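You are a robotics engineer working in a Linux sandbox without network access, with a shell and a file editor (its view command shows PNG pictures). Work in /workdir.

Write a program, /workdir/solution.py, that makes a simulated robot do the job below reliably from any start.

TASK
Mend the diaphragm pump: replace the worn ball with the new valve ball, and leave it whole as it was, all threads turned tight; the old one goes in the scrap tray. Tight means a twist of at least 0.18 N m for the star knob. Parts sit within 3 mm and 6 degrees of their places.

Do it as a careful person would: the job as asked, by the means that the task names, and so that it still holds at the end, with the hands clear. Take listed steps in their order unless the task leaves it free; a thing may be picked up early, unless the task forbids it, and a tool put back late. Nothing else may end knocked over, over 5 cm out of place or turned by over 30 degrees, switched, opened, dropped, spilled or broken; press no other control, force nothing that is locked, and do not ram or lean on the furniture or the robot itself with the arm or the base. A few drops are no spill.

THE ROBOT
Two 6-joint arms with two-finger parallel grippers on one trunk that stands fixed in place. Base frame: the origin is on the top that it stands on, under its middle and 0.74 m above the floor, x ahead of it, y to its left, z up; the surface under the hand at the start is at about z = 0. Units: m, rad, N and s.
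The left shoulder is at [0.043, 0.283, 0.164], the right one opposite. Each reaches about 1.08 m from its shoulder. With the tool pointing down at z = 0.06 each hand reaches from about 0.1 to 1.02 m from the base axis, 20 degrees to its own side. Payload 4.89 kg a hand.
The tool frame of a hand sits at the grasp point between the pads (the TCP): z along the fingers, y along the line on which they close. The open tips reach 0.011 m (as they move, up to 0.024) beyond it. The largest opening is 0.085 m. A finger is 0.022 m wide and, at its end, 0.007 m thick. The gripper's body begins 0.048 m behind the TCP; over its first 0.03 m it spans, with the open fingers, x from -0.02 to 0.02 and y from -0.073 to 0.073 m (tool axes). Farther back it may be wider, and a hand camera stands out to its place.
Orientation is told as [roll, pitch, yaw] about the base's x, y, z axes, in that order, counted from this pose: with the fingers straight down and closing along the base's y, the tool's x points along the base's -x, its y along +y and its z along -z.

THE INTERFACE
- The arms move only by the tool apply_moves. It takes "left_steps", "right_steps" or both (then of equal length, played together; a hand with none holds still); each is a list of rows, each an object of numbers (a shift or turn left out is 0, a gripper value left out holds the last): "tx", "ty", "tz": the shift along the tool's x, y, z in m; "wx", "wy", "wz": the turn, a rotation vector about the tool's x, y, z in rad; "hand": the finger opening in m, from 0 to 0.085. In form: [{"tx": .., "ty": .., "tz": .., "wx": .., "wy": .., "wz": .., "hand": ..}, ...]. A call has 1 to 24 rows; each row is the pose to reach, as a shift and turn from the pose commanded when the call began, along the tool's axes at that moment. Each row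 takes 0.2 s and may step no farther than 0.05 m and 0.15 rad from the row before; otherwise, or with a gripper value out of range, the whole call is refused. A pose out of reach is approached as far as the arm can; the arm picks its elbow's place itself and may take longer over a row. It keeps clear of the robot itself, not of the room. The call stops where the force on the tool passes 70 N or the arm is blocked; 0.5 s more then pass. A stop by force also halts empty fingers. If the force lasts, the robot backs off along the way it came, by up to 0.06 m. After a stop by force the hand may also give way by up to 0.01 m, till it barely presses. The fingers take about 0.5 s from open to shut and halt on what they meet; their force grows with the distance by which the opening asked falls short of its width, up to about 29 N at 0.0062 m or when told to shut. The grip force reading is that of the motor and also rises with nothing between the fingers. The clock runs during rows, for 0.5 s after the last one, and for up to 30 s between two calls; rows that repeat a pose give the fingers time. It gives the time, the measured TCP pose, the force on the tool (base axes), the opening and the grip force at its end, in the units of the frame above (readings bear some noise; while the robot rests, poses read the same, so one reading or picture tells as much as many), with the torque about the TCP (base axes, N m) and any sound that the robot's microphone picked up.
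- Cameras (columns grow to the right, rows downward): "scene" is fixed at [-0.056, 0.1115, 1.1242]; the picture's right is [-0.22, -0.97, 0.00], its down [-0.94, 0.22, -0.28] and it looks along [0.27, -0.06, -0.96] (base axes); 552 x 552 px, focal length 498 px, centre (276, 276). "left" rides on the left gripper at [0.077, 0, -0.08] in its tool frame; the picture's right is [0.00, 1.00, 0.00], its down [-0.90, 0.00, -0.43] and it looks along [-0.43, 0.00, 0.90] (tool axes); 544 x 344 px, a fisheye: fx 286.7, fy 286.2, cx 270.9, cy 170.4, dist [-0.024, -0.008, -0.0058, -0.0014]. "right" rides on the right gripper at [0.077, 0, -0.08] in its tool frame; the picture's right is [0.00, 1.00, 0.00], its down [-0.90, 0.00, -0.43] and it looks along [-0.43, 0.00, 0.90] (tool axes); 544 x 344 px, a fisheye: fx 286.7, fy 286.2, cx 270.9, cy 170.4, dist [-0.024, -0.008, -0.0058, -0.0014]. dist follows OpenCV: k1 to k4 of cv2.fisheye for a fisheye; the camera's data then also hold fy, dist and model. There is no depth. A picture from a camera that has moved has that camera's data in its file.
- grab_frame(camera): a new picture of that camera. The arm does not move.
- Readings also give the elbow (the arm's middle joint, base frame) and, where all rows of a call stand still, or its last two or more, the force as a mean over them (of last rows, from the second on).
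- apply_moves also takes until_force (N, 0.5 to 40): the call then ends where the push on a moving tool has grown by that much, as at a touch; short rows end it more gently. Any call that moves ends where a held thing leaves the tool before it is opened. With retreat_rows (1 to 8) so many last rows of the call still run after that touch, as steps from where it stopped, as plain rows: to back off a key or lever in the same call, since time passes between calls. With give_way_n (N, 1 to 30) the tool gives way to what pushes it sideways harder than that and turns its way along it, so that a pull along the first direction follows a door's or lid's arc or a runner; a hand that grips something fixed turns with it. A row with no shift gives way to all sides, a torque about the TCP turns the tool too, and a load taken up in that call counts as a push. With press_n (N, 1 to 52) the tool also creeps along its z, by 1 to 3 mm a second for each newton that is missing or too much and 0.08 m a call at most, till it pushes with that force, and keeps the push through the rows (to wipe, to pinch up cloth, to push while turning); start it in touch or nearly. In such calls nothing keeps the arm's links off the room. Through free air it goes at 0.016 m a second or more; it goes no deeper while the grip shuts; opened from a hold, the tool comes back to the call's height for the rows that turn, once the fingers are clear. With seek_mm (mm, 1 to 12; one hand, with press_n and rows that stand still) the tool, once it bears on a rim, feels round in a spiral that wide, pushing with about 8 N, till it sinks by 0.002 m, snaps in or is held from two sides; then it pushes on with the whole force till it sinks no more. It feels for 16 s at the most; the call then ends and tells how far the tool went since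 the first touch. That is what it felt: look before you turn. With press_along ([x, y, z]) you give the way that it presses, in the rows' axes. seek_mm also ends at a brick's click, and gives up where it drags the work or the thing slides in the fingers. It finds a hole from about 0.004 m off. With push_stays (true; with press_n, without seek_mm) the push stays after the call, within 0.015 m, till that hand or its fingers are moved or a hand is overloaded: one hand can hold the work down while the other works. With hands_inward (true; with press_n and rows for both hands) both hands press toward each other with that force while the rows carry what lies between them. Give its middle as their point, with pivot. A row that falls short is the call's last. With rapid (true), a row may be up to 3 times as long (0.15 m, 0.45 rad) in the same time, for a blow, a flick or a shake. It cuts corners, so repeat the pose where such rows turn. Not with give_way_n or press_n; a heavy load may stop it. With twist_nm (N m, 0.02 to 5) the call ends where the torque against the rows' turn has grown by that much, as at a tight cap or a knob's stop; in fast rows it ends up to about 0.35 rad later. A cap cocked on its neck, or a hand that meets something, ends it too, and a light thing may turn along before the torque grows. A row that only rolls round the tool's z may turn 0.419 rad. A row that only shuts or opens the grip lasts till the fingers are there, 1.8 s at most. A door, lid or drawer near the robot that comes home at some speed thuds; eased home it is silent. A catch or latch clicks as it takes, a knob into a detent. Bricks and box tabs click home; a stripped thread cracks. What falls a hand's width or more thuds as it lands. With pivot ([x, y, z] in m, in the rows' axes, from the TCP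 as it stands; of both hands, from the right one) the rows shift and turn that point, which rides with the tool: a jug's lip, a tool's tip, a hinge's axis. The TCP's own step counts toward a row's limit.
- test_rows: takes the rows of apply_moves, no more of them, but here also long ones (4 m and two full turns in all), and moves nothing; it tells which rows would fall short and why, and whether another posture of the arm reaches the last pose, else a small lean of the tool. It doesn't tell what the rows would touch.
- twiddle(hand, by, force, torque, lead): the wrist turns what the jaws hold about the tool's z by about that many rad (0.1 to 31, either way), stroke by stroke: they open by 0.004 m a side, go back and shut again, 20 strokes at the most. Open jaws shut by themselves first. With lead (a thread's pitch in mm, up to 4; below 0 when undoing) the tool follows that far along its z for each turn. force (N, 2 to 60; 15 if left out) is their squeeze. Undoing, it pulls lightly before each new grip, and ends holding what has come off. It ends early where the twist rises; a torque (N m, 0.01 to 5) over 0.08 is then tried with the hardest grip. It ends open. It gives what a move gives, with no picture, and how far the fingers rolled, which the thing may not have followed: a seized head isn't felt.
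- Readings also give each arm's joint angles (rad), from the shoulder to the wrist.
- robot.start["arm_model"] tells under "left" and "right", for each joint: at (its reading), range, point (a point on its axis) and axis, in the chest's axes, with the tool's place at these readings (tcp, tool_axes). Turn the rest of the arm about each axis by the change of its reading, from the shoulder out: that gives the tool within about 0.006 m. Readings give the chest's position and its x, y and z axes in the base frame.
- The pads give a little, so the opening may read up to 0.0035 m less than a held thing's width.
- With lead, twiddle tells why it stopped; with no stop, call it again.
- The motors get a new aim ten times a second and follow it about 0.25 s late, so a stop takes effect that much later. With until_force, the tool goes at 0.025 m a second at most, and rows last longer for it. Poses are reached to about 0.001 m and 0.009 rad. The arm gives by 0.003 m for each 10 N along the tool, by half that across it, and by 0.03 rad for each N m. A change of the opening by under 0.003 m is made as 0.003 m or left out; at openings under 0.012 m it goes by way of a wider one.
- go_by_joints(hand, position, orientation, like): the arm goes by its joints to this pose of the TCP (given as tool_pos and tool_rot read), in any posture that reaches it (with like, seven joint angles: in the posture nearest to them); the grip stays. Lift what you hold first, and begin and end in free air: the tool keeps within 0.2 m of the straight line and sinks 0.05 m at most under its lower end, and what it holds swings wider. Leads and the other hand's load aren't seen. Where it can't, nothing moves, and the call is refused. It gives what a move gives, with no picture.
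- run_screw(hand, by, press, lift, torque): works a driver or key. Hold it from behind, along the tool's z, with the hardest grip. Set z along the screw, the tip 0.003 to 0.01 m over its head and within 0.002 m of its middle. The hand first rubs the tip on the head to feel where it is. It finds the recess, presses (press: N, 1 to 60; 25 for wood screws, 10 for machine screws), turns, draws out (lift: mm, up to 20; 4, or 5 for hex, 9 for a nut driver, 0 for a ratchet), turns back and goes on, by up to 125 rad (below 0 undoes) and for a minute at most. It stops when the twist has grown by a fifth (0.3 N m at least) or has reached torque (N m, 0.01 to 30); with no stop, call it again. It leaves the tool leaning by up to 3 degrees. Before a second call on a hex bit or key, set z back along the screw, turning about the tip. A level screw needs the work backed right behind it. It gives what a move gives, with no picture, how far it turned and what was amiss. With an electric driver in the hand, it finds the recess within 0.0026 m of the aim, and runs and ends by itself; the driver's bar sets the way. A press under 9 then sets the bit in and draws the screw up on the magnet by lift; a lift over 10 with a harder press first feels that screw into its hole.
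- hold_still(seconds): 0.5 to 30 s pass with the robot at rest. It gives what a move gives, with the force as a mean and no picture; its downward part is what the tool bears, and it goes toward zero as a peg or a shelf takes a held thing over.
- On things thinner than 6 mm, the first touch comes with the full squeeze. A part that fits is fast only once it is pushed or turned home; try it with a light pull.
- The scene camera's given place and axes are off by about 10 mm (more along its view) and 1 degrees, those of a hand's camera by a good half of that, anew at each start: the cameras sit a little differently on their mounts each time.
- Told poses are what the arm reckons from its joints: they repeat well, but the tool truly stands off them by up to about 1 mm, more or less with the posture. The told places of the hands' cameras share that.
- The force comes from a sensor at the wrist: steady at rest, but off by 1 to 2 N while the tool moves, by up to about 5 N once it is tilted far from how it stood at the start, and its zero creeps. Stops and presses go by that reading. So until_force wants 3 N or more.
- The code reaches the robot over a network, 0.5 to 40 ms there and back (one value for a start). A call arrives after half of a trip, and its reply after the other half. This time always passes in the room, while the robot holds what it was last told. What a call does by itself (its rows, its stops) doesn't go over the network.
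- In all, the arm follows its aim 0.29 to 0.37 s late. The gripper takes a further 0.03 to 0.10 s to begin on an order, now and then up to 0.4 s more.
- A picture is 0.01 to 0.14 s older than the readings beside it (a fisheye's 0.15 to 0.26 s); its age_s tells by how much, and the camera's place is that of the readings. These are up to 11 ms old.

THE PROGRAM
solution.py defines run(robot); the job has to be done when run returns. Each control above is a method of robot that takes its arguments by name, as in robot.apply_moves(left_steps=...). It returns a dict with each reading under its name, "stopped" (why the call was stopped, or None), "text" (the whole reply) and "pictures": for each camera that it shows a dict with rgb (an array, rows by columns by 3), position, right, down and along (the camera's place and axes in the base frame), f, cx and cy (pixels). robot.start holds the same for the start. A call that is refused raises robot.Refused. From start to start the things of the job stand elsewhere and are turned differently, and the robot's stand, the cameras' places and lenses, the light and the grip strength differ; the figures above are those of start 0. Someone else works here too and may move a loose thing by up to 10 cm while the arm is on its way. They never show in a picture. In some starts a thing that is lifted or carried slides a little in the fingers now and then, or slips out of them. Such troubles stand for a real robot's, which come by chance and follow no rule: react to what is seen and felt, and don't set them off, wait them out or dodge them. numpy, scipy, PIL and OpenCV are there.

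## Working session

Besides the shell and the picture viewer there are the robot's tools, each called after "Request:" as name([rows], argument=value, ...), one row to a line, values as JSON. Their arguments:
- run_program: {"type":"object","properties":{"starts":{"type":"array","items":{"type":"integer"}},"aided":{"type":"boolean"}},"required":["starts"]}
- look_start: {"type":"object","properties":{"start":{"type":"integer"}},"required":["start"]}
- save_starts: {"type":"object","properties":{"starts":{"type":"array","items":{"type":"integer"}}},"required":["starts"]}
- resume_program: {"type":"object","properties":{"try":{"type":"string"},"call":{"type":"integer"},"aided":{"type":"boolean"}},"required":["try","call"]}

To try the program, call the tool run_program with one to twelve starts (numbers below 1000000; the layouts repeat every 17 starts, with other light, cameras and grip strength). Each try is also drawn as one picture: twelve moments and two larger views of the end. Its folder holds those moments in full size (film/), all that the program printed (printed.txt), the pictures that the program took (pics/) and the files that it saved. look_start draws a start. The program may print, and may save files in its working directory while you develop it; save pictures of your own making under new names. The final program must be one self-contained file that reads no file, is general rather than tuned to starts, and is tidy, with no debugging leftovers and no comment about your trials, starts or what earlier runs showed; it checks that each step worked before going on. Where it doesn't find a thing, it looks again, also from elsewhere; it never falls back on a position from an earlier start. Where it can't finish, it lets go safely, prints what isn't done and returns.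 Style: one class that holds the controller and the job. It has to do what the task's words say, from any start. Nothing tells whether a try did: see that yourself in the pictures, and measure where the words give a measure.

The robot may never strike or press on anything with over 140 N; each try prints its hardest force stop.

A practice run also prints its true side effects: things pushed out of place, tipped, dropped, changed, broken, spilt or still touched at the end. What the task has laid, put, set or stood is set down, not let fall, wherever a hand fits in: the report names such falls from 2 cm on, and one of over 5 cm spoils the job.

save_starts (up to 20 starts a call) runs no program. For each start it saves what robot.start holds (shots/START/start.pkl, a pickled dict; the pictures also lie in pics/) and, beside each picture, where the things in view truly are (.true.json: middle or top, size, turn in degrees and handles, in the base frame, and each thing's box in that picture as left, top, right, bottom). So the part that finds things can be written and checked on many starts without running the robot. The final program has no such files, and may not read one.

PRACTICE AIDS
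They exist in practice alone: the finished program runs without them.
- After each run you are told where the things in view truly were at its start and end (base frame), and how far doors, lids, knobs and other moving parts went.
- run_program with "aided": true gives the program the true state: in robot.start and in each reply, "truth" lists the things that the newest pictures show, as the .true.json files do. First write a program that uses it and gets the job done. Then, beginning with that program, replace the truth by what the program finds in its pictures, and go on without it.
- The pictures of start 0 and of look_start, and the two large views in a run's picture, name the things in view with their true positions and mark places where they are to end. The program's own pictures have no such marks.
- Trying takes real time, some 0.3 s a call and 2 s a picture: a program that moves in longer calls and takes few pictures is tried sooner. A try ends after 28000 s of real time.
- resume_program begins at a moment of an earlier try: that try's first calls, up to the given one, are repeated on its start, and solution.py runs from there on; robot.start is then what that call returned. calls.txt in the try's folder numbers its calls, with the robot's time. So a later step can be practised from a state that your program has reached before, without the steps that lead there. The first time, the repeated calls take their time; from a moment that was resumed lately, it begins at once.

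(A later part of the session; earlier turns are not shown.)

```bash
cd /workdir; cat src/c_motion.py src/d_sight.py
```

```text
class PumpMender:
    """Holds the arms' controller, the eyes and the job."""

    def __init__(self, robot):
        self.robot = robot
        self.now = robot.start
        self.arms = {hand: {key: np.array(value, float) for key, value in robot.start['arm_model'][hand].items()}
                     for hand in SIDE}
        self.aim = {hand: self.measured(hand) for hand in SIDE}      # what the arm was last told, as a transform
        self.at = {hand: self.measured_pose(hand) for hand in SIDE}  # the same as a pose
        self.hand = 'right'                                          # the hand at work; the other one waits aside
        self.held = None                                             # the name of what it holds
        self.in_hand = np.eye(4)                                     # where that sits, in the hand frame
        self.balked = []                                             # poses at which the jaws did not get a part
        self.where = {'stand': np.eye(4)}                            # the places of all known things
        self.pump_for = {}                                           # the pump's place as each arm reckons it
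        self.mount = {hand: np.eye(4) for hand in SIDE}              # corrections to the cameras' told places
        self.bench_tone = {}                                         # the bench's colour in each camera
        self.bare = None                                             # map of where bare bench was seen

    # ---------------------------------------------------------------- readings and rows

    def call(self, control, **arguments):
        """Use one of the robot's controls; give the reason why it didn't run to its end, or None."""
        self.now = getattr(self.robot, control)(**arguments)
        return self.now['stopped'] or ('out of reach' if 'hand out of reach' in self.now['text'] else None)

    def read(self, name, hand=None):
        return np.array(self.now[f'{hand or self.hand}_{name}'], float)

    def measured(self, hand):
        roll, pitch, yaw = self.read('tool_rot', hand)
        return frame(*self.read('tool_pos', hand), yaw, pitch) @ rigid(turn=(roll, 0, 0))

    def measured_pose(self, hand):
        joints = self.read('joint angles', hand)
        return pose_of(self.measured(hand), SIDE[hand] * (joints[6] - joints[0]))

    def holds(self, name):
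        least, most = GRIP[KIND[name]].widths
        return least < self.read('gripper_width') < most

    def book(self, pose, aim=None, free=False):
        """Book the pose that a move was sent to, and raise InterruptedError if the held part has slipped out.

        The readings correct the booking in free air, and replace it when they are far from it.
        """
        aim = frame(*pose) if aim is None else aim
        miss = np.linalg.inv(aim) @ self.measured(self.hand)
        if np.linalg.norm(miss[:3, 3]) > 0.004 or np.linalg.norm(turn_of(miss)) > 0.03:
            pose, aim = self.measured_pose(self.hand), aim @ miss
        elif free:
            aim = aim @ rigid(miss[:3, 3] * 0.75, turn_of(miss) * 0.3)
        self.at[self.hand], self.aim[self.hand] = np.array(pose), aim
        if self.held and not self.holds(self.held):
            raise InterruptedError(f'the {self.held} slipped out')

    def rows(self, poses):
        start = np.linalg.inv(self.aim[self.hand] @ FLIP)
        steps = [start @ frame(*pose) @ FLIP for pose in poses]
        return [dict(zip(('tx', 'ty', 'tz', 'wx', 'wy', 'wz'), map(float, np.r_[step[:3, 3], turn_of(step)])))
                for step in steps]

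    def send(self, rows, **limits):
        return self.call('apply_moves', **{self.hand + '_steps': rows}, **limits)

    def follow(self, poses, free=True):
        """Run through the poses; tell whether the hand got to the last one."""
        for first in range(0, len(poses), 24):
            batch = poses[first:first + 24]
            stopped = self.send(self.rows(batch))
            self.book(batch[-1], free=free and not stopped)
            if np.linalg.norm(self.at[self.hand] - batch[-1]) > (0.005 if stopped else 0.04):
                return False
        return True

    def slide(self, goal, step=0.012, free=True):
        return self.follow(line(self.at[self.hand], goal, step) or [goal], free)

    def settle(self, goal):
        """Go to a near pose and trim out what the joints' friction leaves of a sideways miss."""
        for _ in range(3):
            self.slide(goal)
            if np.linalg.norm(self.read('tool_pos')[:2] - goal[:2]) < 0.0006:
                break

    def feel(self, goal, force=3, step=0.0015):
        """Go straight toward goal until something is touched; give the way that was left, or None without a touch."""
        start = self.at[self.hand]
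        poses = line(start, goal, step)
        for first in range(0, len(poses), 24):
            batch = poses[first:first + 24]
            if self.send(self.rows(batch), until_force=force):
                way = goal[:3] - start[:3]
                share = (self.read('tool_pos') - start[:3]) @ way / (way @ way)
                self.book(start + (goal - start) * share)
                return (1 - share) * np.linalg.norm(way)
            self.book(batch[-1])
        return None

    def spin(self, angle, lead=0., **limits):
        """Roll the hand about its fingers (clockwise from above is positive), following a thread of pitch lead."""
        count = max(1, int(np.ceil(abs(angle) / 0.41)))
        turns = angle * np.arange(1, count + 1) / count
        stopped = self.send([{'wz': float(a), 'tz': float(a * lead / TURN)} for a in turns], **limits)
        if stopped or 'press_n' in limits:
            now = self.measured_pose(self.hand)
            angle, sink = self.at[self.hand][3] - now[3], self.at[self.hand][2] - now[2]
        else:
            sink = angle * lead / TURN
        self.book(self.at[self.hand] - [0, 0, sink, angle, 0], self.aim[self.hand] @ frame(z=-sink, yaw=-angle),
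                  free=not (lead or limits or stopped))
        return stopped

    def jaws(self, opening):
        self.send([{'hand': float(opening)}])

    # ---------------------------------------------------------------- planning

    def posture(self, pose, joints=None):
        """Joint angles and joint places that put the hand at pose, or None where the arm can't."""
        arm, goal = self.arms[self.hand], frame(*pose) @ FLIP
        chest = np.array(self.robot.start['chest position'])
        joints = (arm['at'] if joints is None else joints).copy()
        joints[6] = joints[0] + SIDE[self.hand] * pose[3]
        for _ in range(25):
            chain, points, axes = rigid(chest), [], []
            for point, axis, angle in zip(arm['point'], arm['axis'], joints - arm['at']):
                points.append(carry(chain, point))
                axes.append(chain[:3, :3] @ axis)
                link = rigid(turn=axis * angle)
                link[:3, 3] = point - link[:3, :3] @ point
                chain = chain @ link
            tcp = carry(chain, arm['tcp'])
            miss = np.r_[goal[:3, 3] - tcp, turn_of(goal[:3, :3] @ (chain[:3, :3] @ arm['tool_axes'].T).T)]
            if np.linalg.norm(miss) < 0.002:
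                low, high = arm['range'].T
                inside = (joints > low + 0.05) & (joints < high - 0.05) | (low == high)
                return (joints, np.array(points)) if inside.all() else None
            jacobian = np.r_[np.cross(axes, tcp - np.array(points)).T, np.transpose(axes)]
            change = jacobian.T @ np.linalg.solve(jacobian @ jacobian.T + 1e-5 * np.eye(6), miss)
            joints += change * min(1, 0.5 / np.abs(change).max())
        return None

    def from_base(self, hand, points):
        """How far points lie from the axis of this arm's base."""
        return np.linalg.norm(points[..., :2] - self.arms[hand]['point'][0][:2], axis=-1)

    def obstacles(self, without=None):
        """The planes of all known things' blocks, and the index of each block's first plane."""
        blocks = [planes @ np.linalg.inv(place) for name, place in self.where.items() if name not in (self.held, without)
                  for planes in PLANES[KIND[name]]]
        return np.concatenate(blocks), np.cumsum([0] + [len(planes) for planes in blocks[:-1]])

    def arm_fits(self, poses, obstacles):
        """Whether the arm can take these poses with its forearm and wrist clear of all things."""
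        joints = None
        for pose in poses:
            posture = self.posture(pose, joints)
            if posture is None:
                return False
            joints, points = posture
            bends = np.r_[points[3:6], [backed(pose, 0.242)[:3]]]
            links = np.concatenate([np.linspace(a, b, 5) for a, b in zip(bends, bends[1:])])
            if gap(np.c_[links, np.full(len(links), 0.06)], obstacles) < 0.005:
                return False
        return True

    def routes(self, goal, margin=0.015):
        """The corner poses of clear ways to goal: back along the fingers, across by a point between, and in again.

        The hand changes level at that point, so that a load goes as low as it can.
        """
        start, obstacles = self.at[self.hand], self.obstacles()
        spheres = hand_spheres(float(self.read('gripper_width')))
        if self.held:
            load = carry(self.in_hand, np.concatenate(BULK[KIND[self.held]])[::3])
            spheres = np.r_[spheres, np.c_[load, np.zeros(len(load))]]

        def clear(a, b, least=margin):
            return gap(placed(spheres, [a] + line(a, b, 0.015)), obstacles) >= least

        def levels(end):
            least = min(margin, gap(placed(spheres, [end]), obstacles) - 0.002)
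            stops = [backed(end, back) for back in np.arange(0, 0.5, 0.025)]
            legs = itertools.takewhile(lambda leg: leg[1][2] < 0.47 and clear(*leg, least), zip(stops, stops[1:]))
            return [end] + [top for _, top in legs]

        def crossing(stops, via, floor):
            legs = ([stop, np.r_[via[:2], stop[2], via[3:]]] for stop in stops if stop[2] >= floor)
            return next((leg for leg in legs if clear(*leg)), None)

        def effort(way):
            corners = np.array([start] + way)[:, :3]
            return np.linalg.norm(np.diff(corners, axis=0), axis=1) @ (1 + (3 if self.held else -0.5) * corners[1:, 2])

        rise, descent = levels(start), levels(goal)
        for radius, floor in itertools.product((0, 0.08, 0.16), (0, 0.3)):
            ways = []
            for share, detour in itertools.product((0, 0.25, 0.5, 0.75, 1) if radius == 0 else (0.5,),
                                                   ring(radius, 0, 8 if radius else 1)):
                via = start + (goal - start) * share + np.r_[detour, 0, 0]
                there, back = crossing(rise, via, floor), crossing(descent, via, floor)
                if there and back and clear(there[1], back[1]):
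                    ways.append(there + back[::-1] + [goal])
            yield from (way for way in sorted(ways, key=effort) if self.arm_fits(self.along(way, 0.05, 0.4), obstacles))

    def along(self, way, step, turn=0.12):
        return [pose for a, b in zip([self.at[self.hand]] + way, way) for pose in line(a, b, step, turn)]

    def shortfall(self, way):
        """Ask the robot whether its arm can go this way and keep clear of the robot itself; give its objection, or None."""
        rows, keys = self.rows(self.along(way, 0.3, 0.8)[-24:] or way), ('wx', 'wy', 'wz')
        for before, row in zip(rows, rows[1:]):     # count the turn on past half a turn
            last, turn = np.array([before[key] for key in keys]), np.array([row[key] for key in keys])
            other = turn * (1 - TURN / max(np.linalg.norm(turn), 1e-9))
            if np.linalg.norm(other - last) < np.linalg.norm(turn - last):
                row.update(zip(keys, map(float, other)))
        text = self.robot.test_rows(**{self.hand + '_steps': rows})['text']
        return text if 'fall short' in text else None

    def travel(self, goal, then=()):
        """Go to goal by a clear way, provided that the poses then can be reached from there; tell whether that worked."""
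        if self.posture(goal) is None:
            return False
        near = np.linalg.norm(goal - self.at[self.hand]) < 0.015
        for way in [[goal]] if near else itertools.islice(self.routes(goal), 30):
            objection = self.shortfall(way + list(then))
            if not objection:
                return self.follow(self.along(way, 0.015 if self.held else 0.04))
            if 'no clear posture' in objection:
                break
        return False

    def withdraw(self):
        """Bring the working hand up and aside, where it is out of the other's way."""
        aside = np.array([0.42, 0.42 * SIDE[self.hand], 0.42, 0, 0])
        if not self.travel(aside):
            self.slide(np.r_[self.at[self.hand][:2], 0.42, self.at[self.hand][3:]], 0.02)
            if not self.travel(aside):
                raise RuntimeError(f'the {self.hand} hand finds no way aside')

    def use(self, hand):
        """Make this hand the working one, and take the pump to be where its arm reckons it."""
        if hand != self.hand:
            self.withdraw()
            self.hand = hand
            if hand in self.pump_for:
                self.move_pump(self.pump_for[hand])

    def move_pump(self, place):
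        shift = place @ np.linalg.inv(self.where['pump'])
        for name in [name for name in self.where if name == 'pump' or self.on_top(name)]:
            self.where[name] = shift @ self.where[name]

    def on_pump(self, y, z):
        return self.where['pump'] @ frame(y=y, z=z)

    def on_top(self, name):
        return self.where[name][2, 3] > DECK - 0.02

    def hands_for(self, *places):
        """The hands that may work at these places: the one that holds something, else both, the nearer one first."""
        middle = np.mean([place[1, 3] for place in places])
        return [self.hand] if self.held else sorted(SIDE, key=lambda hand: -SIDE[hand] * middle - 0.005 * (hand == self.hand))

    def workable(self, name, options):
        """Of (cost, pose) options for the hand at a part, poses that are clear and differ enough, the best first."""
        spheres, obstacles = hand_spheres(GRIP[KIND[name]].opening), self.obstacles(without=name)
        ranked = []
        for cost, pose in options:
            room = gap(placed(spheres, [backed(pose, back) for back in np.linspace(0, HOVER, 4)]), obstacles)
            cost += max(0, 0.28 - self.from_base(self.hand, backed(pose, 0.242))) - min(room, 0.025)
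            for yaw in (pose[3] + np.pi) % TURN + np.array([-3, -1, 1]) * np.pi:
                if room > 0.002 and abs(yaw) < 4.5:
                    ranked.append((cost + 0.001 * abs(yaw - self.at[self.hand][3]), np.r_[pose[:3], yaw, pose[4]]))
        offered = [] if self.held else list(self.balked)
        for _, pose in sorted(ranked, key=lambda option: option[0]):
            if all((np.abs(pose - other) > [0.01, 0.01, 0.01, 0.35, 0.15]).any() for other in offered):
                if self.arm_fits([pose, backed(pose, HOVER)], obstacles):
                    offered.append(pose)
                    yield pose

    def hover(self, name, options, hands):
        """Bring the first hand that can over the best of options(); give its working pose, or None."""
        opening = GRIP[KIND[name]].opening
        for hand in hands:
            self.use(hand)
            if not self.held and abs(self.read('gripper_width') - opening) > 0.003:
                self.jaws(opening)
            for pose in itertools.islice(self.workable(name, options()), 30):
                if self.travel(backed(pose, HOVER), then=[backed(pose, -0.006)]):
                    return pose
        return None

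    # ---------------------------------------------------------------- seeing

    def look(self):
        """A view from the working hand: its camera, and colour maps that are NaN where the hand hides the scene."""
        self.call('hold_still', seconds=0.5)
        picture = self.robot.grab_frame(camera=self.hand)['pictures'][self.hand]
        left, _, right = np.linalg.svd(np.transpose([picture['right'], picture['down'], picture['along']]))
        view = SimpleNamespace(hand=self.hand, eye=rigid(picture['position']), size=picture['rgb'].shape[:2],
                               focal=np.array([picture['f'], picture['fy']]), dist=np.array(picture['dist']),
                               centre=np.array([picture['cx'], picture['cy']]))
        view.eye[:3, :3] = left @ right
        blocks = finger_blocks(float(self.read('gripper_width')))
        if self.held:
            blocks += [carry(self.in_hand, block) for block in BULK[KIND[self.held]]]
        from_hand = self.to_camera(view) @ self.measured(self.hand)
        hidden = silhouette(view, [rim(carry(from_hand, block)) for block in blocks])
        hidden = cv2.dilate(hidden, np.ones((11, 11))) > 0
        hidden |= np.linalg.norm(np.moveaxis(np.indices(view.size), 0, -1) - view.centre[::-1], axis=-1) > view.focal[0]
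        tone = tones(picture['rgb'])
        maps = colour_maps(tone - self.tone_of_bench(view, tone))
        view.maps = {colour: np.where(hidden, np.nan, shares).astype(np.float32) for colour, shares in maps.items()}
        return view

    def tone_of_bench(self, view, tone):
        """The bench's tones in a picture. A camera's first picture tells them by the greener half of what is below it."""
        if view.hand not in self.bench_tone:
            below = np.array([ring(radius, 0, 60, *view.eye[:2, 3]) for radius in np.arange(0.02, 0.3, 0.01)])
            pixels = sample(tone, lens(view, carry(self.to_camera(view), below))).reshape(-1, 3)
            self.bench_tone[view.hand] = np.median(pixels[pixels[:, 1] < np.nanpercentile(pixels[:, 1], 40)], axis=0)
        bench, pixels = self.bench_tone[view.hand], tone[::4, ::4].reshape(-1, 3)
        pixels = pixels[pixels[:, 2] > np.median(pixels[:, 2]) - 0.3]
        for _ in range(3):
            alike = (np.abs(pixels - bench)[:, :2] < [0.06, 0.02]).all(axis=1)
            if alike.sum() > 200:
                bench = np.median(pixels[alike], axis=0)
        return bench

    def to_camera(self, view, mount=None):
        return np.linalg.inv(view.eye @ (mount or self.mount)[view.hand])

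    def probe(self, views, colour, points):
        """How much of the colour each view shows at a table of points; NaN where it doesn't see them."""
        return np.array([sample(view.maps[colour], lens(view, carry(self.to_camera(view), points))) for view in views])

    def plan(self, views, colour, z):
        """The views redrawn as maps of the level z."""
        x, y = (np.indices((MAP, MAP)) - MAP // 2) * CELL
        return self.probe(views, colour, np.dstack([x, y, np.full_like(x, z)]))

    def scan(self, views, name):
        """Likely places of a thing on the bench: where its footprint is filled with its colour and set off all round."""
        kind, level = KIND[name], 0.012
        filled = np.nan_to_num(np.fmin.reduce(self.plan(views, 'solid', level)))
        evidence = (filled * mean_seen(self.plan(views, COLOUR[name], level), axis=0)).astype(np.float32)
        size = 2 * int(np.abs(np.concatenate(SHAPE[kind])[:, :2]).max() * 1.3 / CELL) + 13
        yaws = [0.] if kind in ('ball', 'knob') else np.radians(np.arange(-90, 90, 5))
        scores = []
        for yaw in yaws:
            inside = footprint(kind, frame(yaw=yaw), size)
            around = cv2.dilate(inside, None, iterations=5) - cv2.dilate(inside, None, iterations=2)
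            scores.append(cv2.filter2D(evidence, -1, inside / inside.sum() - around / around.sum()))
        best, turn = np.max(scores, axis=0), np.argmax(scores, axis=0)
        taken = [place for other, place in self.where.items() if other != name and KIND[other] == kind]
        spots = []
        while best.max() > 0.12 and len(spots) < 5:
            row, column = np.unravel_index(best.argmax(), best.shape)
            cv2.circle(best, (int(column), int(row)), 8, 0, -1)
            spot = frame((row - MAP // 2) * CELL, (column - MAP // 2) * CELL, 0, yaws[turn[row, column]])
            if all(apart(spot, place) > 0.025 for place in taken):
                spots.append(spot)
        return spots

    def fit(self, views, name, place, slack, reaches=(10, 6, 3, 2)):
        """Move a thing's outline onto the edges in the views; give the fit's quality, the place and the cameras' mounts.

        slack is how far the place may be off, along and about the base's axes. The closed pump, being large and
        fixed, also serves to correct the mounts.
        """
        blocks, mount = SHAPE[KIND[name]], dict(self.mount)
        slack = np.r_[slack, np.tile(MOUNT_SLACK, 2) * (name == 'pump')]
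        if name == 'pump':
            blocks = blocks + [block + [0, 0, DECK] for block in SHAPE['manifold']]
        if KIND[name] == 'ball':
            slack[3:6] = 0
        moved = np.zeros(18)
        for reach in reaches:
            equations, matched, missing = [], [], [0]
            for view in views:
                to_camera = self.to_camera(view, mount)
                points, outward, miss, strength, solid, coloured = edges(
                    view, [carry(to_camera @ place, block) for block in blocks], COLOUR[name], reach)
                arms = points - carry(to_camera, place[:3, 3])
                of_place = np.c_[outward @ to_camera[:3, :3], np.cross(arms, outward) @ to_camera[:3, :3]]
                of_mount = [-np.c_[outward, np.cross(points, outward)] * (hand == view.hand) for hand in SIDE]
                equations.append(np.c_[np.hstack([of_place, *of_mount]) * slack, miss, strength])
                if len(miss) > 10:
                    matched.append(np.mean((np.abs(miss) < 1.5) & (strength > 0)) * ramp(coloured.mean(), 0.05, 0.25))
                    missing.append(np.mean(solid < 0.3))
            equations, step = np.concatenate(equations), np.zeros(18)
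            rows, miss, strength = equations[:, :18], equations[:, 18], equations[:, 19]
            for _ in range(4):
                weights = strength / (1 + ((miss - rows @ step) / (0.3 * reach)) ** 2) / 4
                step = np.linalg.solve(rows.T @ (rows * weights[:, None]) + np.eye(18), rows.T @ (weights * miss) - moved)
            moved += step
            shift, turn, *of_mounts = np.split(step * slack, [3, 6, 12])
            place = rigid(place[:3, 3] + shift, turn) @ rigid(-place[:3, 3]) @ place
            mount = {hand: mount[hand] @ rigid(change[:3], change[3:]) for hand, change in zip(SIDE, of_mounts)}
        counted = max(min(2, len(views)), len(views) // 3)
        return SimpleNamespace(quality=sum(sorted(matched)[-counted:]) / counted - max(missing), place=place, mount=mount)

    def homes(self, name):
        """The free places on the pump where a part of this kind belongs."""
        kind = KIND[name]
        if kind == 'ball' and not self.on_top('manifold'):
            places = [self.on_pump(end * SEAT, SEAT_LEVEL) for end in (-1, 1)]
        elif kind == 'knob':
            places = [self.on_pump(KNOBS[name] * STUD, SLEEVE_TOP)]
        else:
            places = [self.on_pump(0, DECK)] if kind == 'manifold' else []
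        others = [place for other, place in self.where.items() if other != name and KIND[other] == kind]
        return [place for place in places if all(apart(place, other) > 0.01 for other in others)]

    def shows(self, views, name, place):
        """Whether a part is seen at this place on the pump: by its colour, or the manifold by its port's dark hole."""
        def seen(colour, radius, z):
            return mean_seen(self.probe(views, colour, carry(place, ring(radius, z))[None]))

        if KIND[name] == 'manifold':
            return seen('shade', 0.004, 0.054) - seen('shade', 0.0115, 0.054) > 0.12
        return seen(COLOUR[name], *((0.003, -0.006) if KIND[name] == 'ball' else (0.007, 0.02))) > 0.5

    def find(self, name, views):
        """Find a thing in the views, in its place on the pump or however it lies; book it and tell whether that worked."""
        kind = KIND[name]
        for home in self.homes(name):
            if self.shows(views, name, home):
                if kind == 'knob':
                    fits = [self.fit(views, name, home @ frame(z=0.002, yaw=k * NOTCH / 2), ON_STUD) for k in range(4)]
                    home = max(fits, key=lambda fit: fit.quality).place
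                self.where[name] = home
                return True
        rests = [frame(yaw=np.radians(yaw), tilt=np.radians(tilt)) for tilt, yaws in RESTS.get(kind, [(0, (0,))]) for yaw in yaws]
        middle = np.concatenate(SHAPE[kind]).mean(axis=0) * [0, 0, 1]
        rests = [rigid([*-carry(rest, middle)[:2], -lowest(kind, rest)]) @ rest for rest in rests]
        fits = [self.fit(views, name, spot @ rest, FLAT) for spot in self.scan(views, name) for rest in rests]
        fits.sort(key=lambda fit: -fit.quality)
        if kind in GRIP:    # it may lie on top of something, or askew
            for flat in fits[:3]:
                loose = self.fit(views, name, flat.place, LOOSE)
                loose.quality -= 0.12
                fits += [loose] if lowest(kind, loose.place) > -0.002 else []
        best = max(fits, key=lambda fit: fit.quality, default=None)
        if best is None or best.quality < GOOD_FIT:
            return False
        self.where[name], self.mount = best.place, best.mount
        return True

    def look_round(self, spot, hands):
        """Views of a spot from three sides, taken from as near above it as the first hand that can gets."""
        stands = [np.r_[spot[:2] + shift[:2], z] for z in (0.25, 0.33, 0.42) for radius in (0, 0.08, 0.16, 0.24)
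                  for shift in ring(radius, 0, 8 if radius else 1)]
        stands.sort(key=lambda stand: np.linalg.norm(stand[:2] - spot[:2]) + stand[2])
        views = []
        for hand in hands:
            self.use(hand)
            middle = SIDE[hand] * -abs(np.arctan2(*(spot[:2] - self.arms[hand]['point'][0][:2])[::-1]))
            yaws = sorted(middle + np.array([-1, 0, 1]) * TURN / 3, reverse=bool(self.at[hand][3] > middle))
            for yaw in yaws:
                poses = (np.r_[stand, yaw, 0] for stand in stands if self.from_base(hand, stand) > 0.27)
                poses = (pose for pose in poses if gap(placed(hand_spheres(0.085), [pose]), self.obstacles()) > 0.02)
                if any(self.travel(pose) for pose in itertools.islice(poses, 25)):
                    views.append(self.look())
            if len(views) > 1:
                break
        return views

    def search(self, name):
        """Look for a thing: round where it was last known, then all over the bench."""
        last = self.where.pop(name, frame(0.2))[:2, 3]
        spots = [np.array(spot) for spot in itertools.product(np.arange(-0.3, 0.6, 0.2), np.arange(-0.5, 0.6, 0.2))]
        if self.bare is not None:
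            near_bench = cv2.dilate(self.bare, None, iterations=15)
            spots = [spot for spot in spots if near_bench[tuple(np.round(spot / CELL).astype(int) + MAP // 2)]]
        spots = [last] + sorted(spots, key=lambda spot: np.linalg.norm(spot - last))
        while spots:
            spot = spots[0]
            spots = [other for other in spots if np.linalg.norm(other - spot) > 0.12]
            views = self.look_round(spot, self.hands_for(frame(*spot)))
            if views and self.find(name, views):
                found = self.where[name][:2, 3]
                if np.linalg.norm(found - spot) < 0.1:
                    return
                spots.insert(0, found)
                del self.where[name]
        raise RuntimeError(f'the {name} is nowhere to be seen')

    def look_again(self, name):
        """See whether a thing is where it is taken to be, and correct its place; if it isn't, search for it."""
        views, place = [self.look()], self.where[name]
        if any(apart(place, home) < 0.012 for home in self.homes(name)):
            if self.shows(views, name, place):
                return True
        else:
            fit = self.fit(views, name, place, FLAT)
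            if fit.quality > GOOD_FIT:
                self.where[name] = fit.place
                return True
        self.search(name)
        return False

    def survey(self):
        """Look over the bench with both hands, calibrate their cameras on the pump, and find all things."""
        views = []
        for hand, side in SIDE.items():
            self.use(hand)
            for x, y, quarters in (0.17, 0.18, 0), (0.22, 0.24, -1), (0.24, 0.12, -2):
                if self.travel(np.array([x, y * side, 0.42, quarters * side * TURN / 4, 0])):
                    views.append(self.look())
        if not (views and self.find('pump', views)):
            self.search('pump')
        self.where['manifold'] = self.on_pump(0, DECK)
        self.find('leaflet', views)
        for hand in 'right', 'left':
            views += self.look_round(self.where['pump'][:2, 3], [hand])
            fit = self.fit([view for view in views if view.hand == hand], 'pump', self.where['pump'], FLAT, (14, 10, 6, 3, 2, 2))
            if fit.quality < GOOD_FIT:
                raise RuntimeError(f'the {hand} camera does not make out the pump')
            self.pump_for[hand], self.mount = fit.place, fit.mount
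            self.move_pump(fit.place)
        self.bare = (np.fmin.reduce(self.plan(views, 'solid', 0)) < 0.25).astype(np.uint8)
        self.bare = cv2.morphologyEx(self.bare, cv2.MORPH_OPEN, np.ones((3, 3)))
        for name in 'leaflet', 'rest':
            self.find(name, views)
        for name in [name for name in (*KNOBS, 'tray', 'new ball') if not self.find(name, views)]:
            self.search(name)
```

```bash
cd /workdir; cat src/e_job.py; cat src/x_aid.py; cat dev/data.py
```

```text
    # ---------------------------------------------------------------- taking and putting

    @staticmethod
    def righting(in_hand):
        """The tilt of the hand at which a part that sits so in it stands upright."""
        return -np.arctan2(in_hand[0, 2], in_hand[2, 2])

    def held_straight(self):
        """Whether the held part can go onto the pump as it sits in the jaws."""
        straight = np.linalg.norm(self.in_hand[:2, 2]) < 0.04 and np.linalg.norm(self.in_hand[:2, 3]) < 0.001
        return straight or KIND[self.held] == 'ball'

    def take_poses(self, name):
        """(cost, pose) for the hand round a part; one that lies over is best taken so that it can be stood up."""
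        kind, place = KIND[name], self.where[name]
        grip = GRIP[kind]
        pad, floor = finger_blocks(np.mean(grip.widths))[0], lowest(kind, place) + 0.002
        for hold in (place @ hold for hold in (grip.standing if upright(place) else grip.lying)):
            for half, tilt in itertools.product((0, np.pi), np.radians(np.arange(-45, 56, 5))):
                pose = backed(np.r_[hold[:3, 3], pose_of(hold)[3] + half, tilt], grip.depth)
                pose[2] += max(0, floor - carry(frame(*pose), pad)[:, 2].min())
                righting = self.righting(np.linalg.inv(frame(*pose)) @ place)
                cost = 0.02 * abs(tilt)
                if kind != 'ball':
                    cost += 0.05 * (abs(tilt) > 0.01) * upright(place) + 0.02 * abs(righting)
                    cost += 0.3 * abs(righting - np.clip(righting, *TILTS))
                if abs(hold[2, 1]) < 0.35:
                    yield cost, pose

    def put_poses(self, places):
        """(cost, pose) for the hand with the held part at one of the places, as upright as it gets."""
        kind = KIND[self.held]
        symmetry = GRIP[kind].symmetry
        tilts = np.radians([0, -15, 15, -30, 30]) if kind == 'ball' else [np.clip(self.righting(self.in_hand), *TILTS)]
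        for (rank, place), k, tilt in itertools.product(enumerate(places), range(symmetry), tilts):
            yaw = pose_of(place)[3] - pose_of(frame(tilt=tilt) @ self.in_hand)[3] + k * TURN / symmetry
            part = frame(yaw=yaw, tilt=tilt) @ self.in_hand
            cost = 0.002 * rank + 0.02 * abs(tilt) + 0.03 * k * (kind == 'manifold')
            yield cost, np.r_[place[:2, 3] - part[:2, 3], lowest(kind, place) - lowest(kind, part), yaw, tilt]

    def free_places(self, name, near, hands):
        """Places on bare bench where one of these hands can set a part down, with room round it; the best first."""
        free = self.bare.copy()
        for other, place in self.where.items():
            if other != name and (other == 'manifold' or not other.endswith(name)):
                free[cv2.dilate(footprint(KIND[other], place, MAP), None, iterations=14 * (KIND[other] == 'ball')) > 0] = 0
        room = cv2.distanceTransform(free, cv2.DIST_L2, 5) * CELL
        spots = (np.moveaxis(np.indices((MAP, MAP)), 0, -1)[::6, ::6] - MAP // 2) * CELL
        reached = np.any([(self.from_base(hand, spots) > 0.28) & (spots[..., 1] * SIDE[hand] > -0.06) for hand in hands], axis=0)
        found = []
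        for turn in np.radians([0, -30, 30, -60, 60, 90] if name == 'manifold' else [0]):
            yaw = pose_of(near)[3] + turn
            around = cv2.erode(room, footprint(KIND[name], frame(yaw=yaw), 81))[::6, ::6]
            cost = np.linalg.norm(spots - near[:2, 3], axis=-1) - 3 * np.minimum(around, 0.055) + 0.05 * abs(turn)
            fits = reached & (around > 0.02)
            found += [(cost, *spot, yaw) for cost, spot in zip(cost[fits], spots[fits])]
        return [frame(x, y, -lowest(KIND[name], np.eye(4)), yaw) for _, x, y, yaw in sorted(found)[:20]]

    def take(self, name, bound_for):
        """One try at seeing a part from close by, closing the jaws on it and lifting it."""
        pose = self.hover(name, lambda: self.take_poses(name), self.hands_for(self.where[name], bound_for))
        if pose is None:
            self.balked = []
            self.search(name)
            return False
        in_hand = np.linalg.inv(frame(*pose)) @ self.where[name]
        if not self.look_again(name):
            return False
        seen = pose_of(self.where[name] @ np.linalg.inv(in_hand), pose[3])
        if np.linalg.norm((seen - pose) * [1, 1, 1, 0.02, 0]) > 0.003:
            return False
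        threaded = name in KNOBS and apart(self.where[name], self.homes(name)[0]) < 0.012
        if threaded:
            seen[:2] = self.homes(name)[0][:2, 3]
            least, most = self.stroke_ends(seen)
            self.spin(self.at[self.hand][3] - least)
            seen[3] = least
        self.settle(backed(seen, 0.035))
        if (self.feel(seen, force=4, step=0.003) or 0) < 0.003:
            self.jaws(0)
            if self.holds(name) and (not threaded or self.unscrew(name, most - least)):
                self.held, self.in_hand = name, in_hand
        if not self.held:
            self.balked.append(pose)
            self.jaws(GRIP[KIND[name]].opening)
        self.slide(backed(self.at[self.hand], 0.03 if self.held and threaded else HOVER), 0.01)
        return self.held == name

    def put(self, places, onto=None):
        """One try at setting the held part down by touch at one of the places; tell whether the hand got there."""
        name = self.held
        pose = self.hover(name, lambda: self.put_poses(places), [self.hand])
        if pose is None:
            return False
        if onto:
            taken_for = self.where[onto]
            if not self.look_again(onto) or apart(taken_for, self.where[onto]) > 0.006:
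                return True
        over_studs = name == 'manifold' and pose[2] > DECK
        self.settle(backed(pose, HOVER if over_studs else 0.025))
        above = (self.feel(backed(pose, -0.006)) or 0) - 0.006
        if over_studs and above > 0.003:
            self.send([{}], press_n=8, **({'seek_mm': 4} if above > 0.03 else {}))
            self.book(self.measured_pose(self.hand), self.measured(self.hand))
            above = self.at[self.hand][2] - pose[2]
        if above < 0.018:
            place = frame(*pose) @ self.in_hand
            self.held, self.where[name] = None, rigid(place[:3, 3]) if KIND[name] == 'ball' else place
            self.jaws(GRIP[KIND[name]].opening)
        self.slide(backed(pose, HOVER))
        if self.held:
            return False
        self.look_again(name)
        return True

    def set_aside(self, near):
        if not self.put(self.free_places(self.held, near, [self.hand])):
            self.bare[cv2.dilate(footprint(KIND[self.held], self.aim[self.hand] @ self.in_hand, MAP), None) > 0] = 0

    def bring(self, name, place, onto=None):
        """One try at getting a part to place(); if this hand or this hold won't do, it is set down to be taken anew."""
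        if self.held == name or self.take(name, place()):
            if not (self.held_straight() and self.put([place()], onto)):
                self.set_aside(place())

    # ---------------------------------------------------------------- the knobs

    def stroke_ends(self, pose):
        """The least and the greatest yaw that the wrist can turn to at pose, in steps that meet the knob alike."""
        ends = []
        for way in (-1, 1):
            end = pose
            while True:
                beyond = end + [0, 0, 0, way * (NOTCH + 0.04), 0]
                if self.posture(beyond) is None or self.shortfall([pose, beyond]):
                    break
                end = end + [0, 0, 0, way * NOTCH, 0]
            ends.append(end[3])
        return ends

    def on_thread(self):
        """Try the knob in the jaws with a light pull."""
        pose = self.at[self.hand]
        if self.feel(backed(pose, 0.006), force=5, step=0.001) is None:
            return False
        self.slide(pose, free=False)
        return True

    def unscrew(self, name, stroke):
        """Undo the knob in the jaws stroke by stroke; tell whether it came off."""
        pose = self.at[self.hand]
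        for _ in range(14):
            self.spin(-stroke, PITCH)
            if not self.on_thread():
                return True
            self.jaws(GRIP['knob'].opening)
            self.spin(stroke)
            self.settle(np.r_[pose[:2], self.at[self.hand][2], pose[3:]])
            self.jaws(0)
            if not self.holds(name):
                break
        return False

    def start_thread(self, top):
        """Set the held knob on the top of a stud and turn it till it holds; give the turn made, or None."""
        pose = self.hover(self.held, lambda: self.put_poses([top]), [self.hand])
        if pose is None:
            return None
        least, pose[3] = self.stroke_ends(pose)
        for shift in np.r_[np.zeros((2, 3)), ring(0.002, 0, 5)]:
            self.spin(self.at[self.hand][3] - pose[3])
            tried = pose + np.r_[shift, 0, 0]
            self.settle(backed(tried, 0.02))
            self.feel(backed(tried, -0.006))
            self.spin(pose[3] - least, press_n=4)
            if self.on_thread():
                return pose[3] - least
            self.slide(backed(self.at[self.hand], 0.025))
        return None

    def screw_on(self, name):
        """One try at getting a knob onto its stud, running it down and tightening it."""
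        grip, top = GRIP['knob'], lambda: self.on_pump(KNOBS[name] * STUD, STUD_TOP)
        if self.held != name and not self.take(name, top()):
            return False
        turned = self.held_straight() and self.start_thread(top())
        if not turned:
            self.set_aside(top())
            return False
        self.held, self.where[name] = None, self.homes(name)[0]
        free_turn = (STUD_TOP - SLEEVE_TOP) / PITCH * TURN - TURN / 2
        x, y, z = top()[:3, 3] + [0, 0, grip.standing[0][2, 3] + grip.depth]
        while True:
            self.jaws(grip.opening)
            least, most = self.stroke_ends(self.at[self.hand])
            self.spin(self.at[self.hand][3] - most)
            self.settle(np.array([x, y, z - turned / TURN * PITCH, most, 0]))
            stroke = min(most - least, NOTCH * ((free_turn - turned) // NOTCH))
            if stroke < 1:
                break
            self.jaws(0)
            if self.spin(stroke, PITCH, twist_nm=0.2):
                free_turn = turned
            turned += most - self.at[self.hand][3]
        for _ in range(5):
            stopped = self.call('twiddle', hand=self.hand, by=31., force=20, lead=PITCH * 1000, torque=TIGHT)
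            self.book(self.measured_pose(self.hand), self.measured(self.hand))
            if stopped:
                break
        run_down = z - self.at[self.hand][2] > STUD_TOP - SLEEVE_TOP - 0.003
        self.slide(backed(self.at[self.hand], HOVER))
        if run_down and 'rose to the torque' in (stopped or ''):
            return self.look_again(name) or self.on_top(name)
        self.search(name)
        return False

    # ---------------------------------------------------------------- the job

    def keep_room(self):
        """Find all things, and keep the knobs off the best place for the manifold."""
        self.survey()
        for place in self.free_places('manifold', self.where['pump'], SIDE)[:1]:
            self.where['room for the manifold'] = place
        return True

    def take_off(self, name):
        """One try at getting a knob or the manifold off the pump and onto the bench."""
        home = self.homes(name)[0]
        if self.held != name and not self.on_top(name):
            return True
        bound_for = self.where.pop('room for the manifold', home) if name == 'manifold' else home
        if self.held == name or self.take(name, bound_for):
            self.set_aside(home)
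        return False

    def find_balls(self, names=('worn ball', 'sound ball')):
        views = self.look_round(self.where['pump'][:2, 3], [self.hand, *SIDE])
        for name in [name for name in names if not self.find(name, views)]:
            self.where.setdefault(name, self.where['pump'])
            self.search(name)
        return True

    def scrap(self):
        """One try at getting the worn ball into the tray."""
        in_tray = np.linalg.inv(self.where['tray']) @ self.where['worn ball']
        if not self.held and (np.abs(in_tray[:3, 3]) < [0.036, 0.056, 0.025]).all():
            return True
        self.bring('worn ball', lambda: self.where['tray'] @ frame(z=TRAY_FLOOR + BALL), onto='tray')
        return False

    def fill_seats(self):
        """One try at getting a white ball into each seat."""
        for name in 'new ball', 'sound ball':
            if self.held == name or not (self.held or self.on_top(name)):
                self.bring(name, lambda: self.homes(name)[0])
                return False
        return True

    def manifold_is_down(self):
        """Touch the top of the manifold's port to see whether it lies flat on the pump."""
        pose = self.hover('manifold', lambda: self.take_poses('manifold'), [self.hand, *SIDE])
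        if pose is None:
            return False
        self.jaws(0)
        top = np.r_[pose[:2], DECK + np.concatenate(SHAPE['manifold'])[:, 2].max() - fingertip(0), pose[3:]]
        self.settle(backed(top, 0.028))
        above = (self.feel(backed(top, -0.006)) or 0) - 0.006
        self.slide(backed(pose, HOVER))
        return abs(above) < 0.003

    def close_pump(self):
        """One try at getting the manifold back over two seated balls."""
        if self.held != 'manifold' and self.on_top('manifold'):
            if self.manifold_is_down():
                return True
            self.persist(self.take_off, 'manifold')
        if not self.held:
            self.find_balls(('new ball', 'sound ball'))
        if self.held == 'manifold' or self.persist(self.fill_seats):
            self.bring('manifold', lambda: self.homes('manifold')[0])
        return False

    def persist(self, step, *arguments):
        """Try a step until it tells that it has worked. A part that slips out on the way is looked for anew."""
        for _ in range(20):
            try:
                if step(*arguments):
                    return True
            except InterruptedError as slip:
                print(slip)
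                name, self.held = self.held, None
                self.where[name] = self.aim[self.hand] @ self.in_hand
                self.search(name)
        raise RuntimeError('too many tries')

    def let_go(self):
        """Set down what is held, at a free place or else right where it is, and get clear."""
        if self.held and self.bare is not None:
            with contextlib.suppress(InterruptedError, RuntimeError, self.robot.Refused):
                self.set_aside(self.aim[self.hand])
        pose = self.at[self.hand]
        if self.held:
            self.held = None
            self.feel(np.r_[pose[:2], 0.02, pose[3:]])
        self.jaws(0.05)
        self.slide(pose)
        self.withdraw()

    def mend(self):
        steps = [('find the things', self.keep_room),
                 *[(f'take off the {name}', self.take_off, name) for name in (*KNOBS, 'manifold')],
                 ('tell the worn ball from the sound one', self.find_balls),
                 ('put the worn ball in the scrap tray', self.scrap),
                 ('put the new ball in its seat', self.fill_seats),
                 ('put the manifold back', self.close_pump),
                 *[(f'screw the {name} tight', self.screw_on, name) for name in KNOBS]]
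        try:
            while steps:
                self.persist(*steps[0][1:])
                steps.pop(0)
            print('The pump is mended.')
        except (RuntimeError, self.robot.Refused) as trouble:
            print(f'Gave up: {trouble}. Not done:', '; '.join(step[0] for step in steps))
        try:
            self.let_go()
        except (RuntimeError, self.robot.Refused) as trouble:
            print(f'The hands may not be clear: {trouble}')


def run(robot):
    PumpMender(robot).mend()


# ---- development only: truth in place of sight, and logging
import pickle, time
TRUE = {'knob': ('star knob',), 'manifold': ('outlet manifold',), 'ball': ('valve ball', 'worn ball'),
        'tray': ('scrap tray',), 'rest': ('ball rest',), 'leaflet': ('leaflet',)}
def true_place(t, kind):
    if 'top' in t:
        return frame(t['top'][0], t['top'][1], 0, np.radians(t['yaw'] + 90))
    c = np.array(t['centre']); yaw = np.radians(t['yaw'])
    if kind == 'ball': return frame(*c)
    if kind == 'knob': return frame(*c, yaw) @ frame(-0.0012, 0, -0.011)
    return frame(c[0], c[1], c[2] - t['size'][2] / 2, yaw + np.pi / 2)
class Aided(PumpMender):
    def __init__(s, robot):
        super().__init__(robot); s.meta = []; s.log = open('log.txt', 'w')
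    def say(s, *a):
        print('%6.1f' % s.now['clock'], *a, file=s.log, flush=True)
    def call(s, control, **k):
        st = super().call(control, **k)
        if s.hand:
            rows = k.get(s.hand + '_steps', [])
            extra = [l for l in s.now['text'].split('\n') if 'sound' in l or 'heard' in l or 'micro' in l]
            s.say('   ', control, len(rows), {a: b for a, b in k.items() if 'steps' not in a}, s.hand, np.round(s.measured_pose(s.hand), 4).tolist(), 'w', s.read('gripper_width'), 'F', s.read('force').tolist(), 'T', s.read('ft_torque').tolist(), (st or '')[:130], extra or '')
        return st
    def shortfall(s, way):
        t = super().shortfall(way)
        if t: s.say('NOT IN REACH', np.round(way[-1], 3).tolist(), t[26:150])
        return t
    def look(s, tag=''):
        s.call('hold_still', seconds=0.5)
        o = s.robot.grab_frame(camera=s.hand)
        s.meta.append(dict(tag=tag, cam=s.hand, truth=o.get('truth'), held=s.held, in_hand=s.in_hand.copy(), where={k: v.copy() for k, v in s.where.items()},
                           read={k: v for k, v in s.now.items() if k not in ('pictures', 'text', 'truth', 'arm_model')}))
        pickle.dump(s.meta, open('meta.pkl', 'wb'))
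        s.truth = o['truth']
        return o
    def true(s, name, near=None, radius=9):
        kind = KIND[name]; best = None
        for t in s.truth:
            if t['name'] in TRUE[kind] and (t['name'] == 'worn ball') == (name == 'worn ball'):
                p = true_place(t, kind)
                others = [q for n, q in s.where.items() if n != name and KIND[n] == kind and np.linalg.norm(q[:3, 3] - p[:3, 3]) < 0.005]
                d = 0 if near is None else np.linalg.norm(p[:3, 3] - near[:3, 3])
                if not others and d < radius and (best is None or d < best[0]): best = (d, p, t)
        if best and best[2].get('tilt', 0) > 3 and kind != 'ball': s.say('TILTED', name, best[2]); print('TILTED', name, best[2])
        return best and best[1:]
    def survey(s):
        s.hand = 'right'
        for hand, side in SIDE.items():
            s.use(hand)
            for k, (x, y, yaw) in enumerate([(0.17, 0.18, 0), (0.22, 0.24, -1), (0.24, 0.12, -2)]):
                if s.travel(np.array([x, y * side, 0.42, yaw * side * np.pi / 2, 0])):
                    s.look('survey')
                    for name in ('manifold', 'tray', 'rest', 'leaflet', 'new ball'):
                        t = s.true(name)
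                        if t: s.where[name] = t[0]
        m = pose_of(s.where['manifold']); s.where['pump'] = frame(m[0], m[1], 0, m[3])
        for name, e in KNOBS.items(): s.where[name] = s.on_pump(e * STUD, SLEEVE_TOP) @ frame(yaw=-np.pi / 2)
        s.B = m[1] < 0
        for hand in ('right', 'left'):
            s.use(hand)
            for k in range(4):
                yaw = SIDE[hand] * (-np.pi + k * np.pi / 2)
                if s.travel(np.array([m[0], m[1], 0.29 if k % 2 else 0.25, yaw, 0])): s.look('pump')
    def bare_around(s, points):
        x, y = points[:, 0], points[:, 1]
        edge = (0.34 - x) if s.B else (x + 0.04)
        return min(edge.min(), (np.hypot(x - 0.06, np.abs(y) - 0.42) - 0.1).min())
    def look_again(s, name):
        s.look('again ' + name)
        t = s.true(name, s.where[name], 0.13)
        if not t: s.say('NOT SEEN', name); return False
        p = t[0]
        if KIND[name] in ('knob', 'manifold'):
            per = NOTCH if KIND[name] == 'knob' else np.pi
            d = pose_of(s.where[name])[3] - pose_of(p)[3]; p = p @ frame(yaw=per * np.round(d / per))
        d = (p[:3, 3] - s.where[name][:3, 3]) * 1000
        s.say('SEEN', name, np.round(d, 1), t[1])
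        if np.linalg.norm(d) > 4: print('%.0f moved' % s.now['clock'], name, np.round(d), t[1]['centre'], t[1]['tilt'])
        s.where[name] = p
        return True
    def between_jaws(s, name):
        s.look('jaws ' + name)
        t = s.true(name, s.where[name], 0.004)
        if not t: print('%.0f not between jaws' % s.now['clock'], name)
        return bool(t)
    def look_in_hand(s):
        s.look('hand ' + s.held)
        H = s.measured(s.hand)
        t = s.true(s.held, H @ s.in_hand, 0.05)
        if not t: s.say('HELD NOT SEEN'); return
        rel = np.linalg.inv(H) @ t[0]; d = (rel[:3, 3] - s.in_hand[:3, 3]) * 1000
        s.say('HELD', s.held, np.round(d, 1), t[1])
        if np.linalg.norm(d) > 2:
            print('%.0f slid' % s.now['clock'], s.held, np.round(d, 1), t[1]['tilt']); s.in_hand = s.in_hand.copy(); s.in_hand[:3, 3] = rel[:3, 3]
    def search(s, name):
        print('%.0f search' % s.now['clock'], name, np.round(s.at[s.hand], 3)); s.say('SEARCH', name)
        s.where.pop(name, None)
        here = s.at[s.hand]; side = SIDE[s.hand]
        for p in [np.r_[here[:2], 0.3, here[3], 0]] + [np.array([x, y * side, 0.42, yaw * side * np.pi / 2, 0]) for x, y, yaw in [(0.17, 0.18, 0), (0.22, 0.24, -1), (0.24, 0.12, -2)]]:
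            if s.travel(p):
                s.look('search ' + name); t = s.true(name)
                if t:
                    print('   found', t[1]); s.where[name] = t[0]
                    if KIND[name] != 'ball' and t[1]['tilt'] > 8: raise RuntimeError('on its side')
                    return
        raise RuntimeError('lost ' + name)
    def worn_seat(s):
        m = pose_of(s.where['pump'])
        yaw = min([0, np.pi, -np.pi], key=lambda y: abs(y - s.at[s.hand][3]) + 9 * (s.posture(np.array([m[0], m[1], 0.22, y, 0])) is None))
        s.travel(np.array([m[0], m[1], 0.22, yaw, 0])); s.look('seats')
        s.where['worn ball'] = s.true('worn ball')[0]
        y = (np.linalg.inv(s.where['pump']) @ s.where['worn ball'])[1, 3]; y = SEAT * np.sign(y)
        s.where['sound ball'] = s.on_pump(-y, SEAT_LEVEL)
        return y
    def put(s, name, places, **k):
        s.say('PUT', name)
        if name == 'worn ball':
            def again():
                s.look('tray'); t = s.true('tray')
                if t: s.where['tray'] = t[0]
                return places()
            return super().put(name, again, **k)
        return super().put(name, places, **k)
def run(robot):
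    m = Aided(robot); t = time.process_time()
    try: m.mend(); print('DONE', m.now['clock'], 'cpu', round(time.process_time() - t))
    except RuntimeError as e: print('FAILED', m.now['clock'], e)
import sys,glob,json,pickle,os,cv2,numpy as np
def load(run):
    """pictures of a run as dicts (camera data + rgb + meta)"""
    if os.path.exists(run+'/shots.pkl'): return pickle.load(open(run+'/shots.pkl','rb'))
    meta=pickle.load(open(run+'/meta.pkl','rb'))
    files=sorted((f for f in glob.glob(run+'/pics/*.png') if not os.path.basename(f).startswith('000_')),key=lambda f:int(os.path.basename(f).split('_')[0]))
    out=[]
    for m,f in zip(meta,files[-len(meta):] if len(files)>len(meta) else files):
        p=json.load(open(f[:-4]+'.json')); p['rgb']=cv2.imread(f)[:,:,::-1].copy(); p.update(m); p['file']=f
        for k in ('position','right','down','along','dist'):
            if k in p: p[k]=np.array(p[k])
        out.append(p)
    return out
def mosaic(ims,cols,scale,labels=None):
    H=max(i.shape[0] for i in ims);W=max(i.shape[1] for i in ims); out=[]
    for k,i in enumerate(ims):
        c=np.zeros((H,W,3),np.uint8);c[:i.shape[0],:i.shape[1]]=i
        c=cv2.resize(c,None,fx=scale,fy=scale,interpolation=cv2.INTER_CUBIC if scale>=1 else cv2.INTER_AREA)
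        if labels: cv2.putText(c,str(labels[k]),(4,14),cv2.FONT_HERSHEY_SIMPLEX,0.45,(255,255,0),1,cv2.LINE_AA)
        out.append(c)
    while len(out)%cols: out.append(np.zeros_like(out[0]))
    return np.vstack([np.hstack(out[r:r+cols]) for r in range(0,len(out),cols)])
def save(path,im): cv2.imwrite(path,im[:,:,::-1])
if __name__=='__main__':
    S=load(sys.argv[1]); cols=int(sys.argv[3]); scale=float(sys.argv[4])
    idx=[int(a) for a in sys.argv[5:]] or range(len(S))
    save(sys.argv[2],mosaic([S[i]['rgb'] for i in idx],cols,scale,[f"{i} {S[i]['cam']} {S[i]['tag']}" for i in idx]))
```

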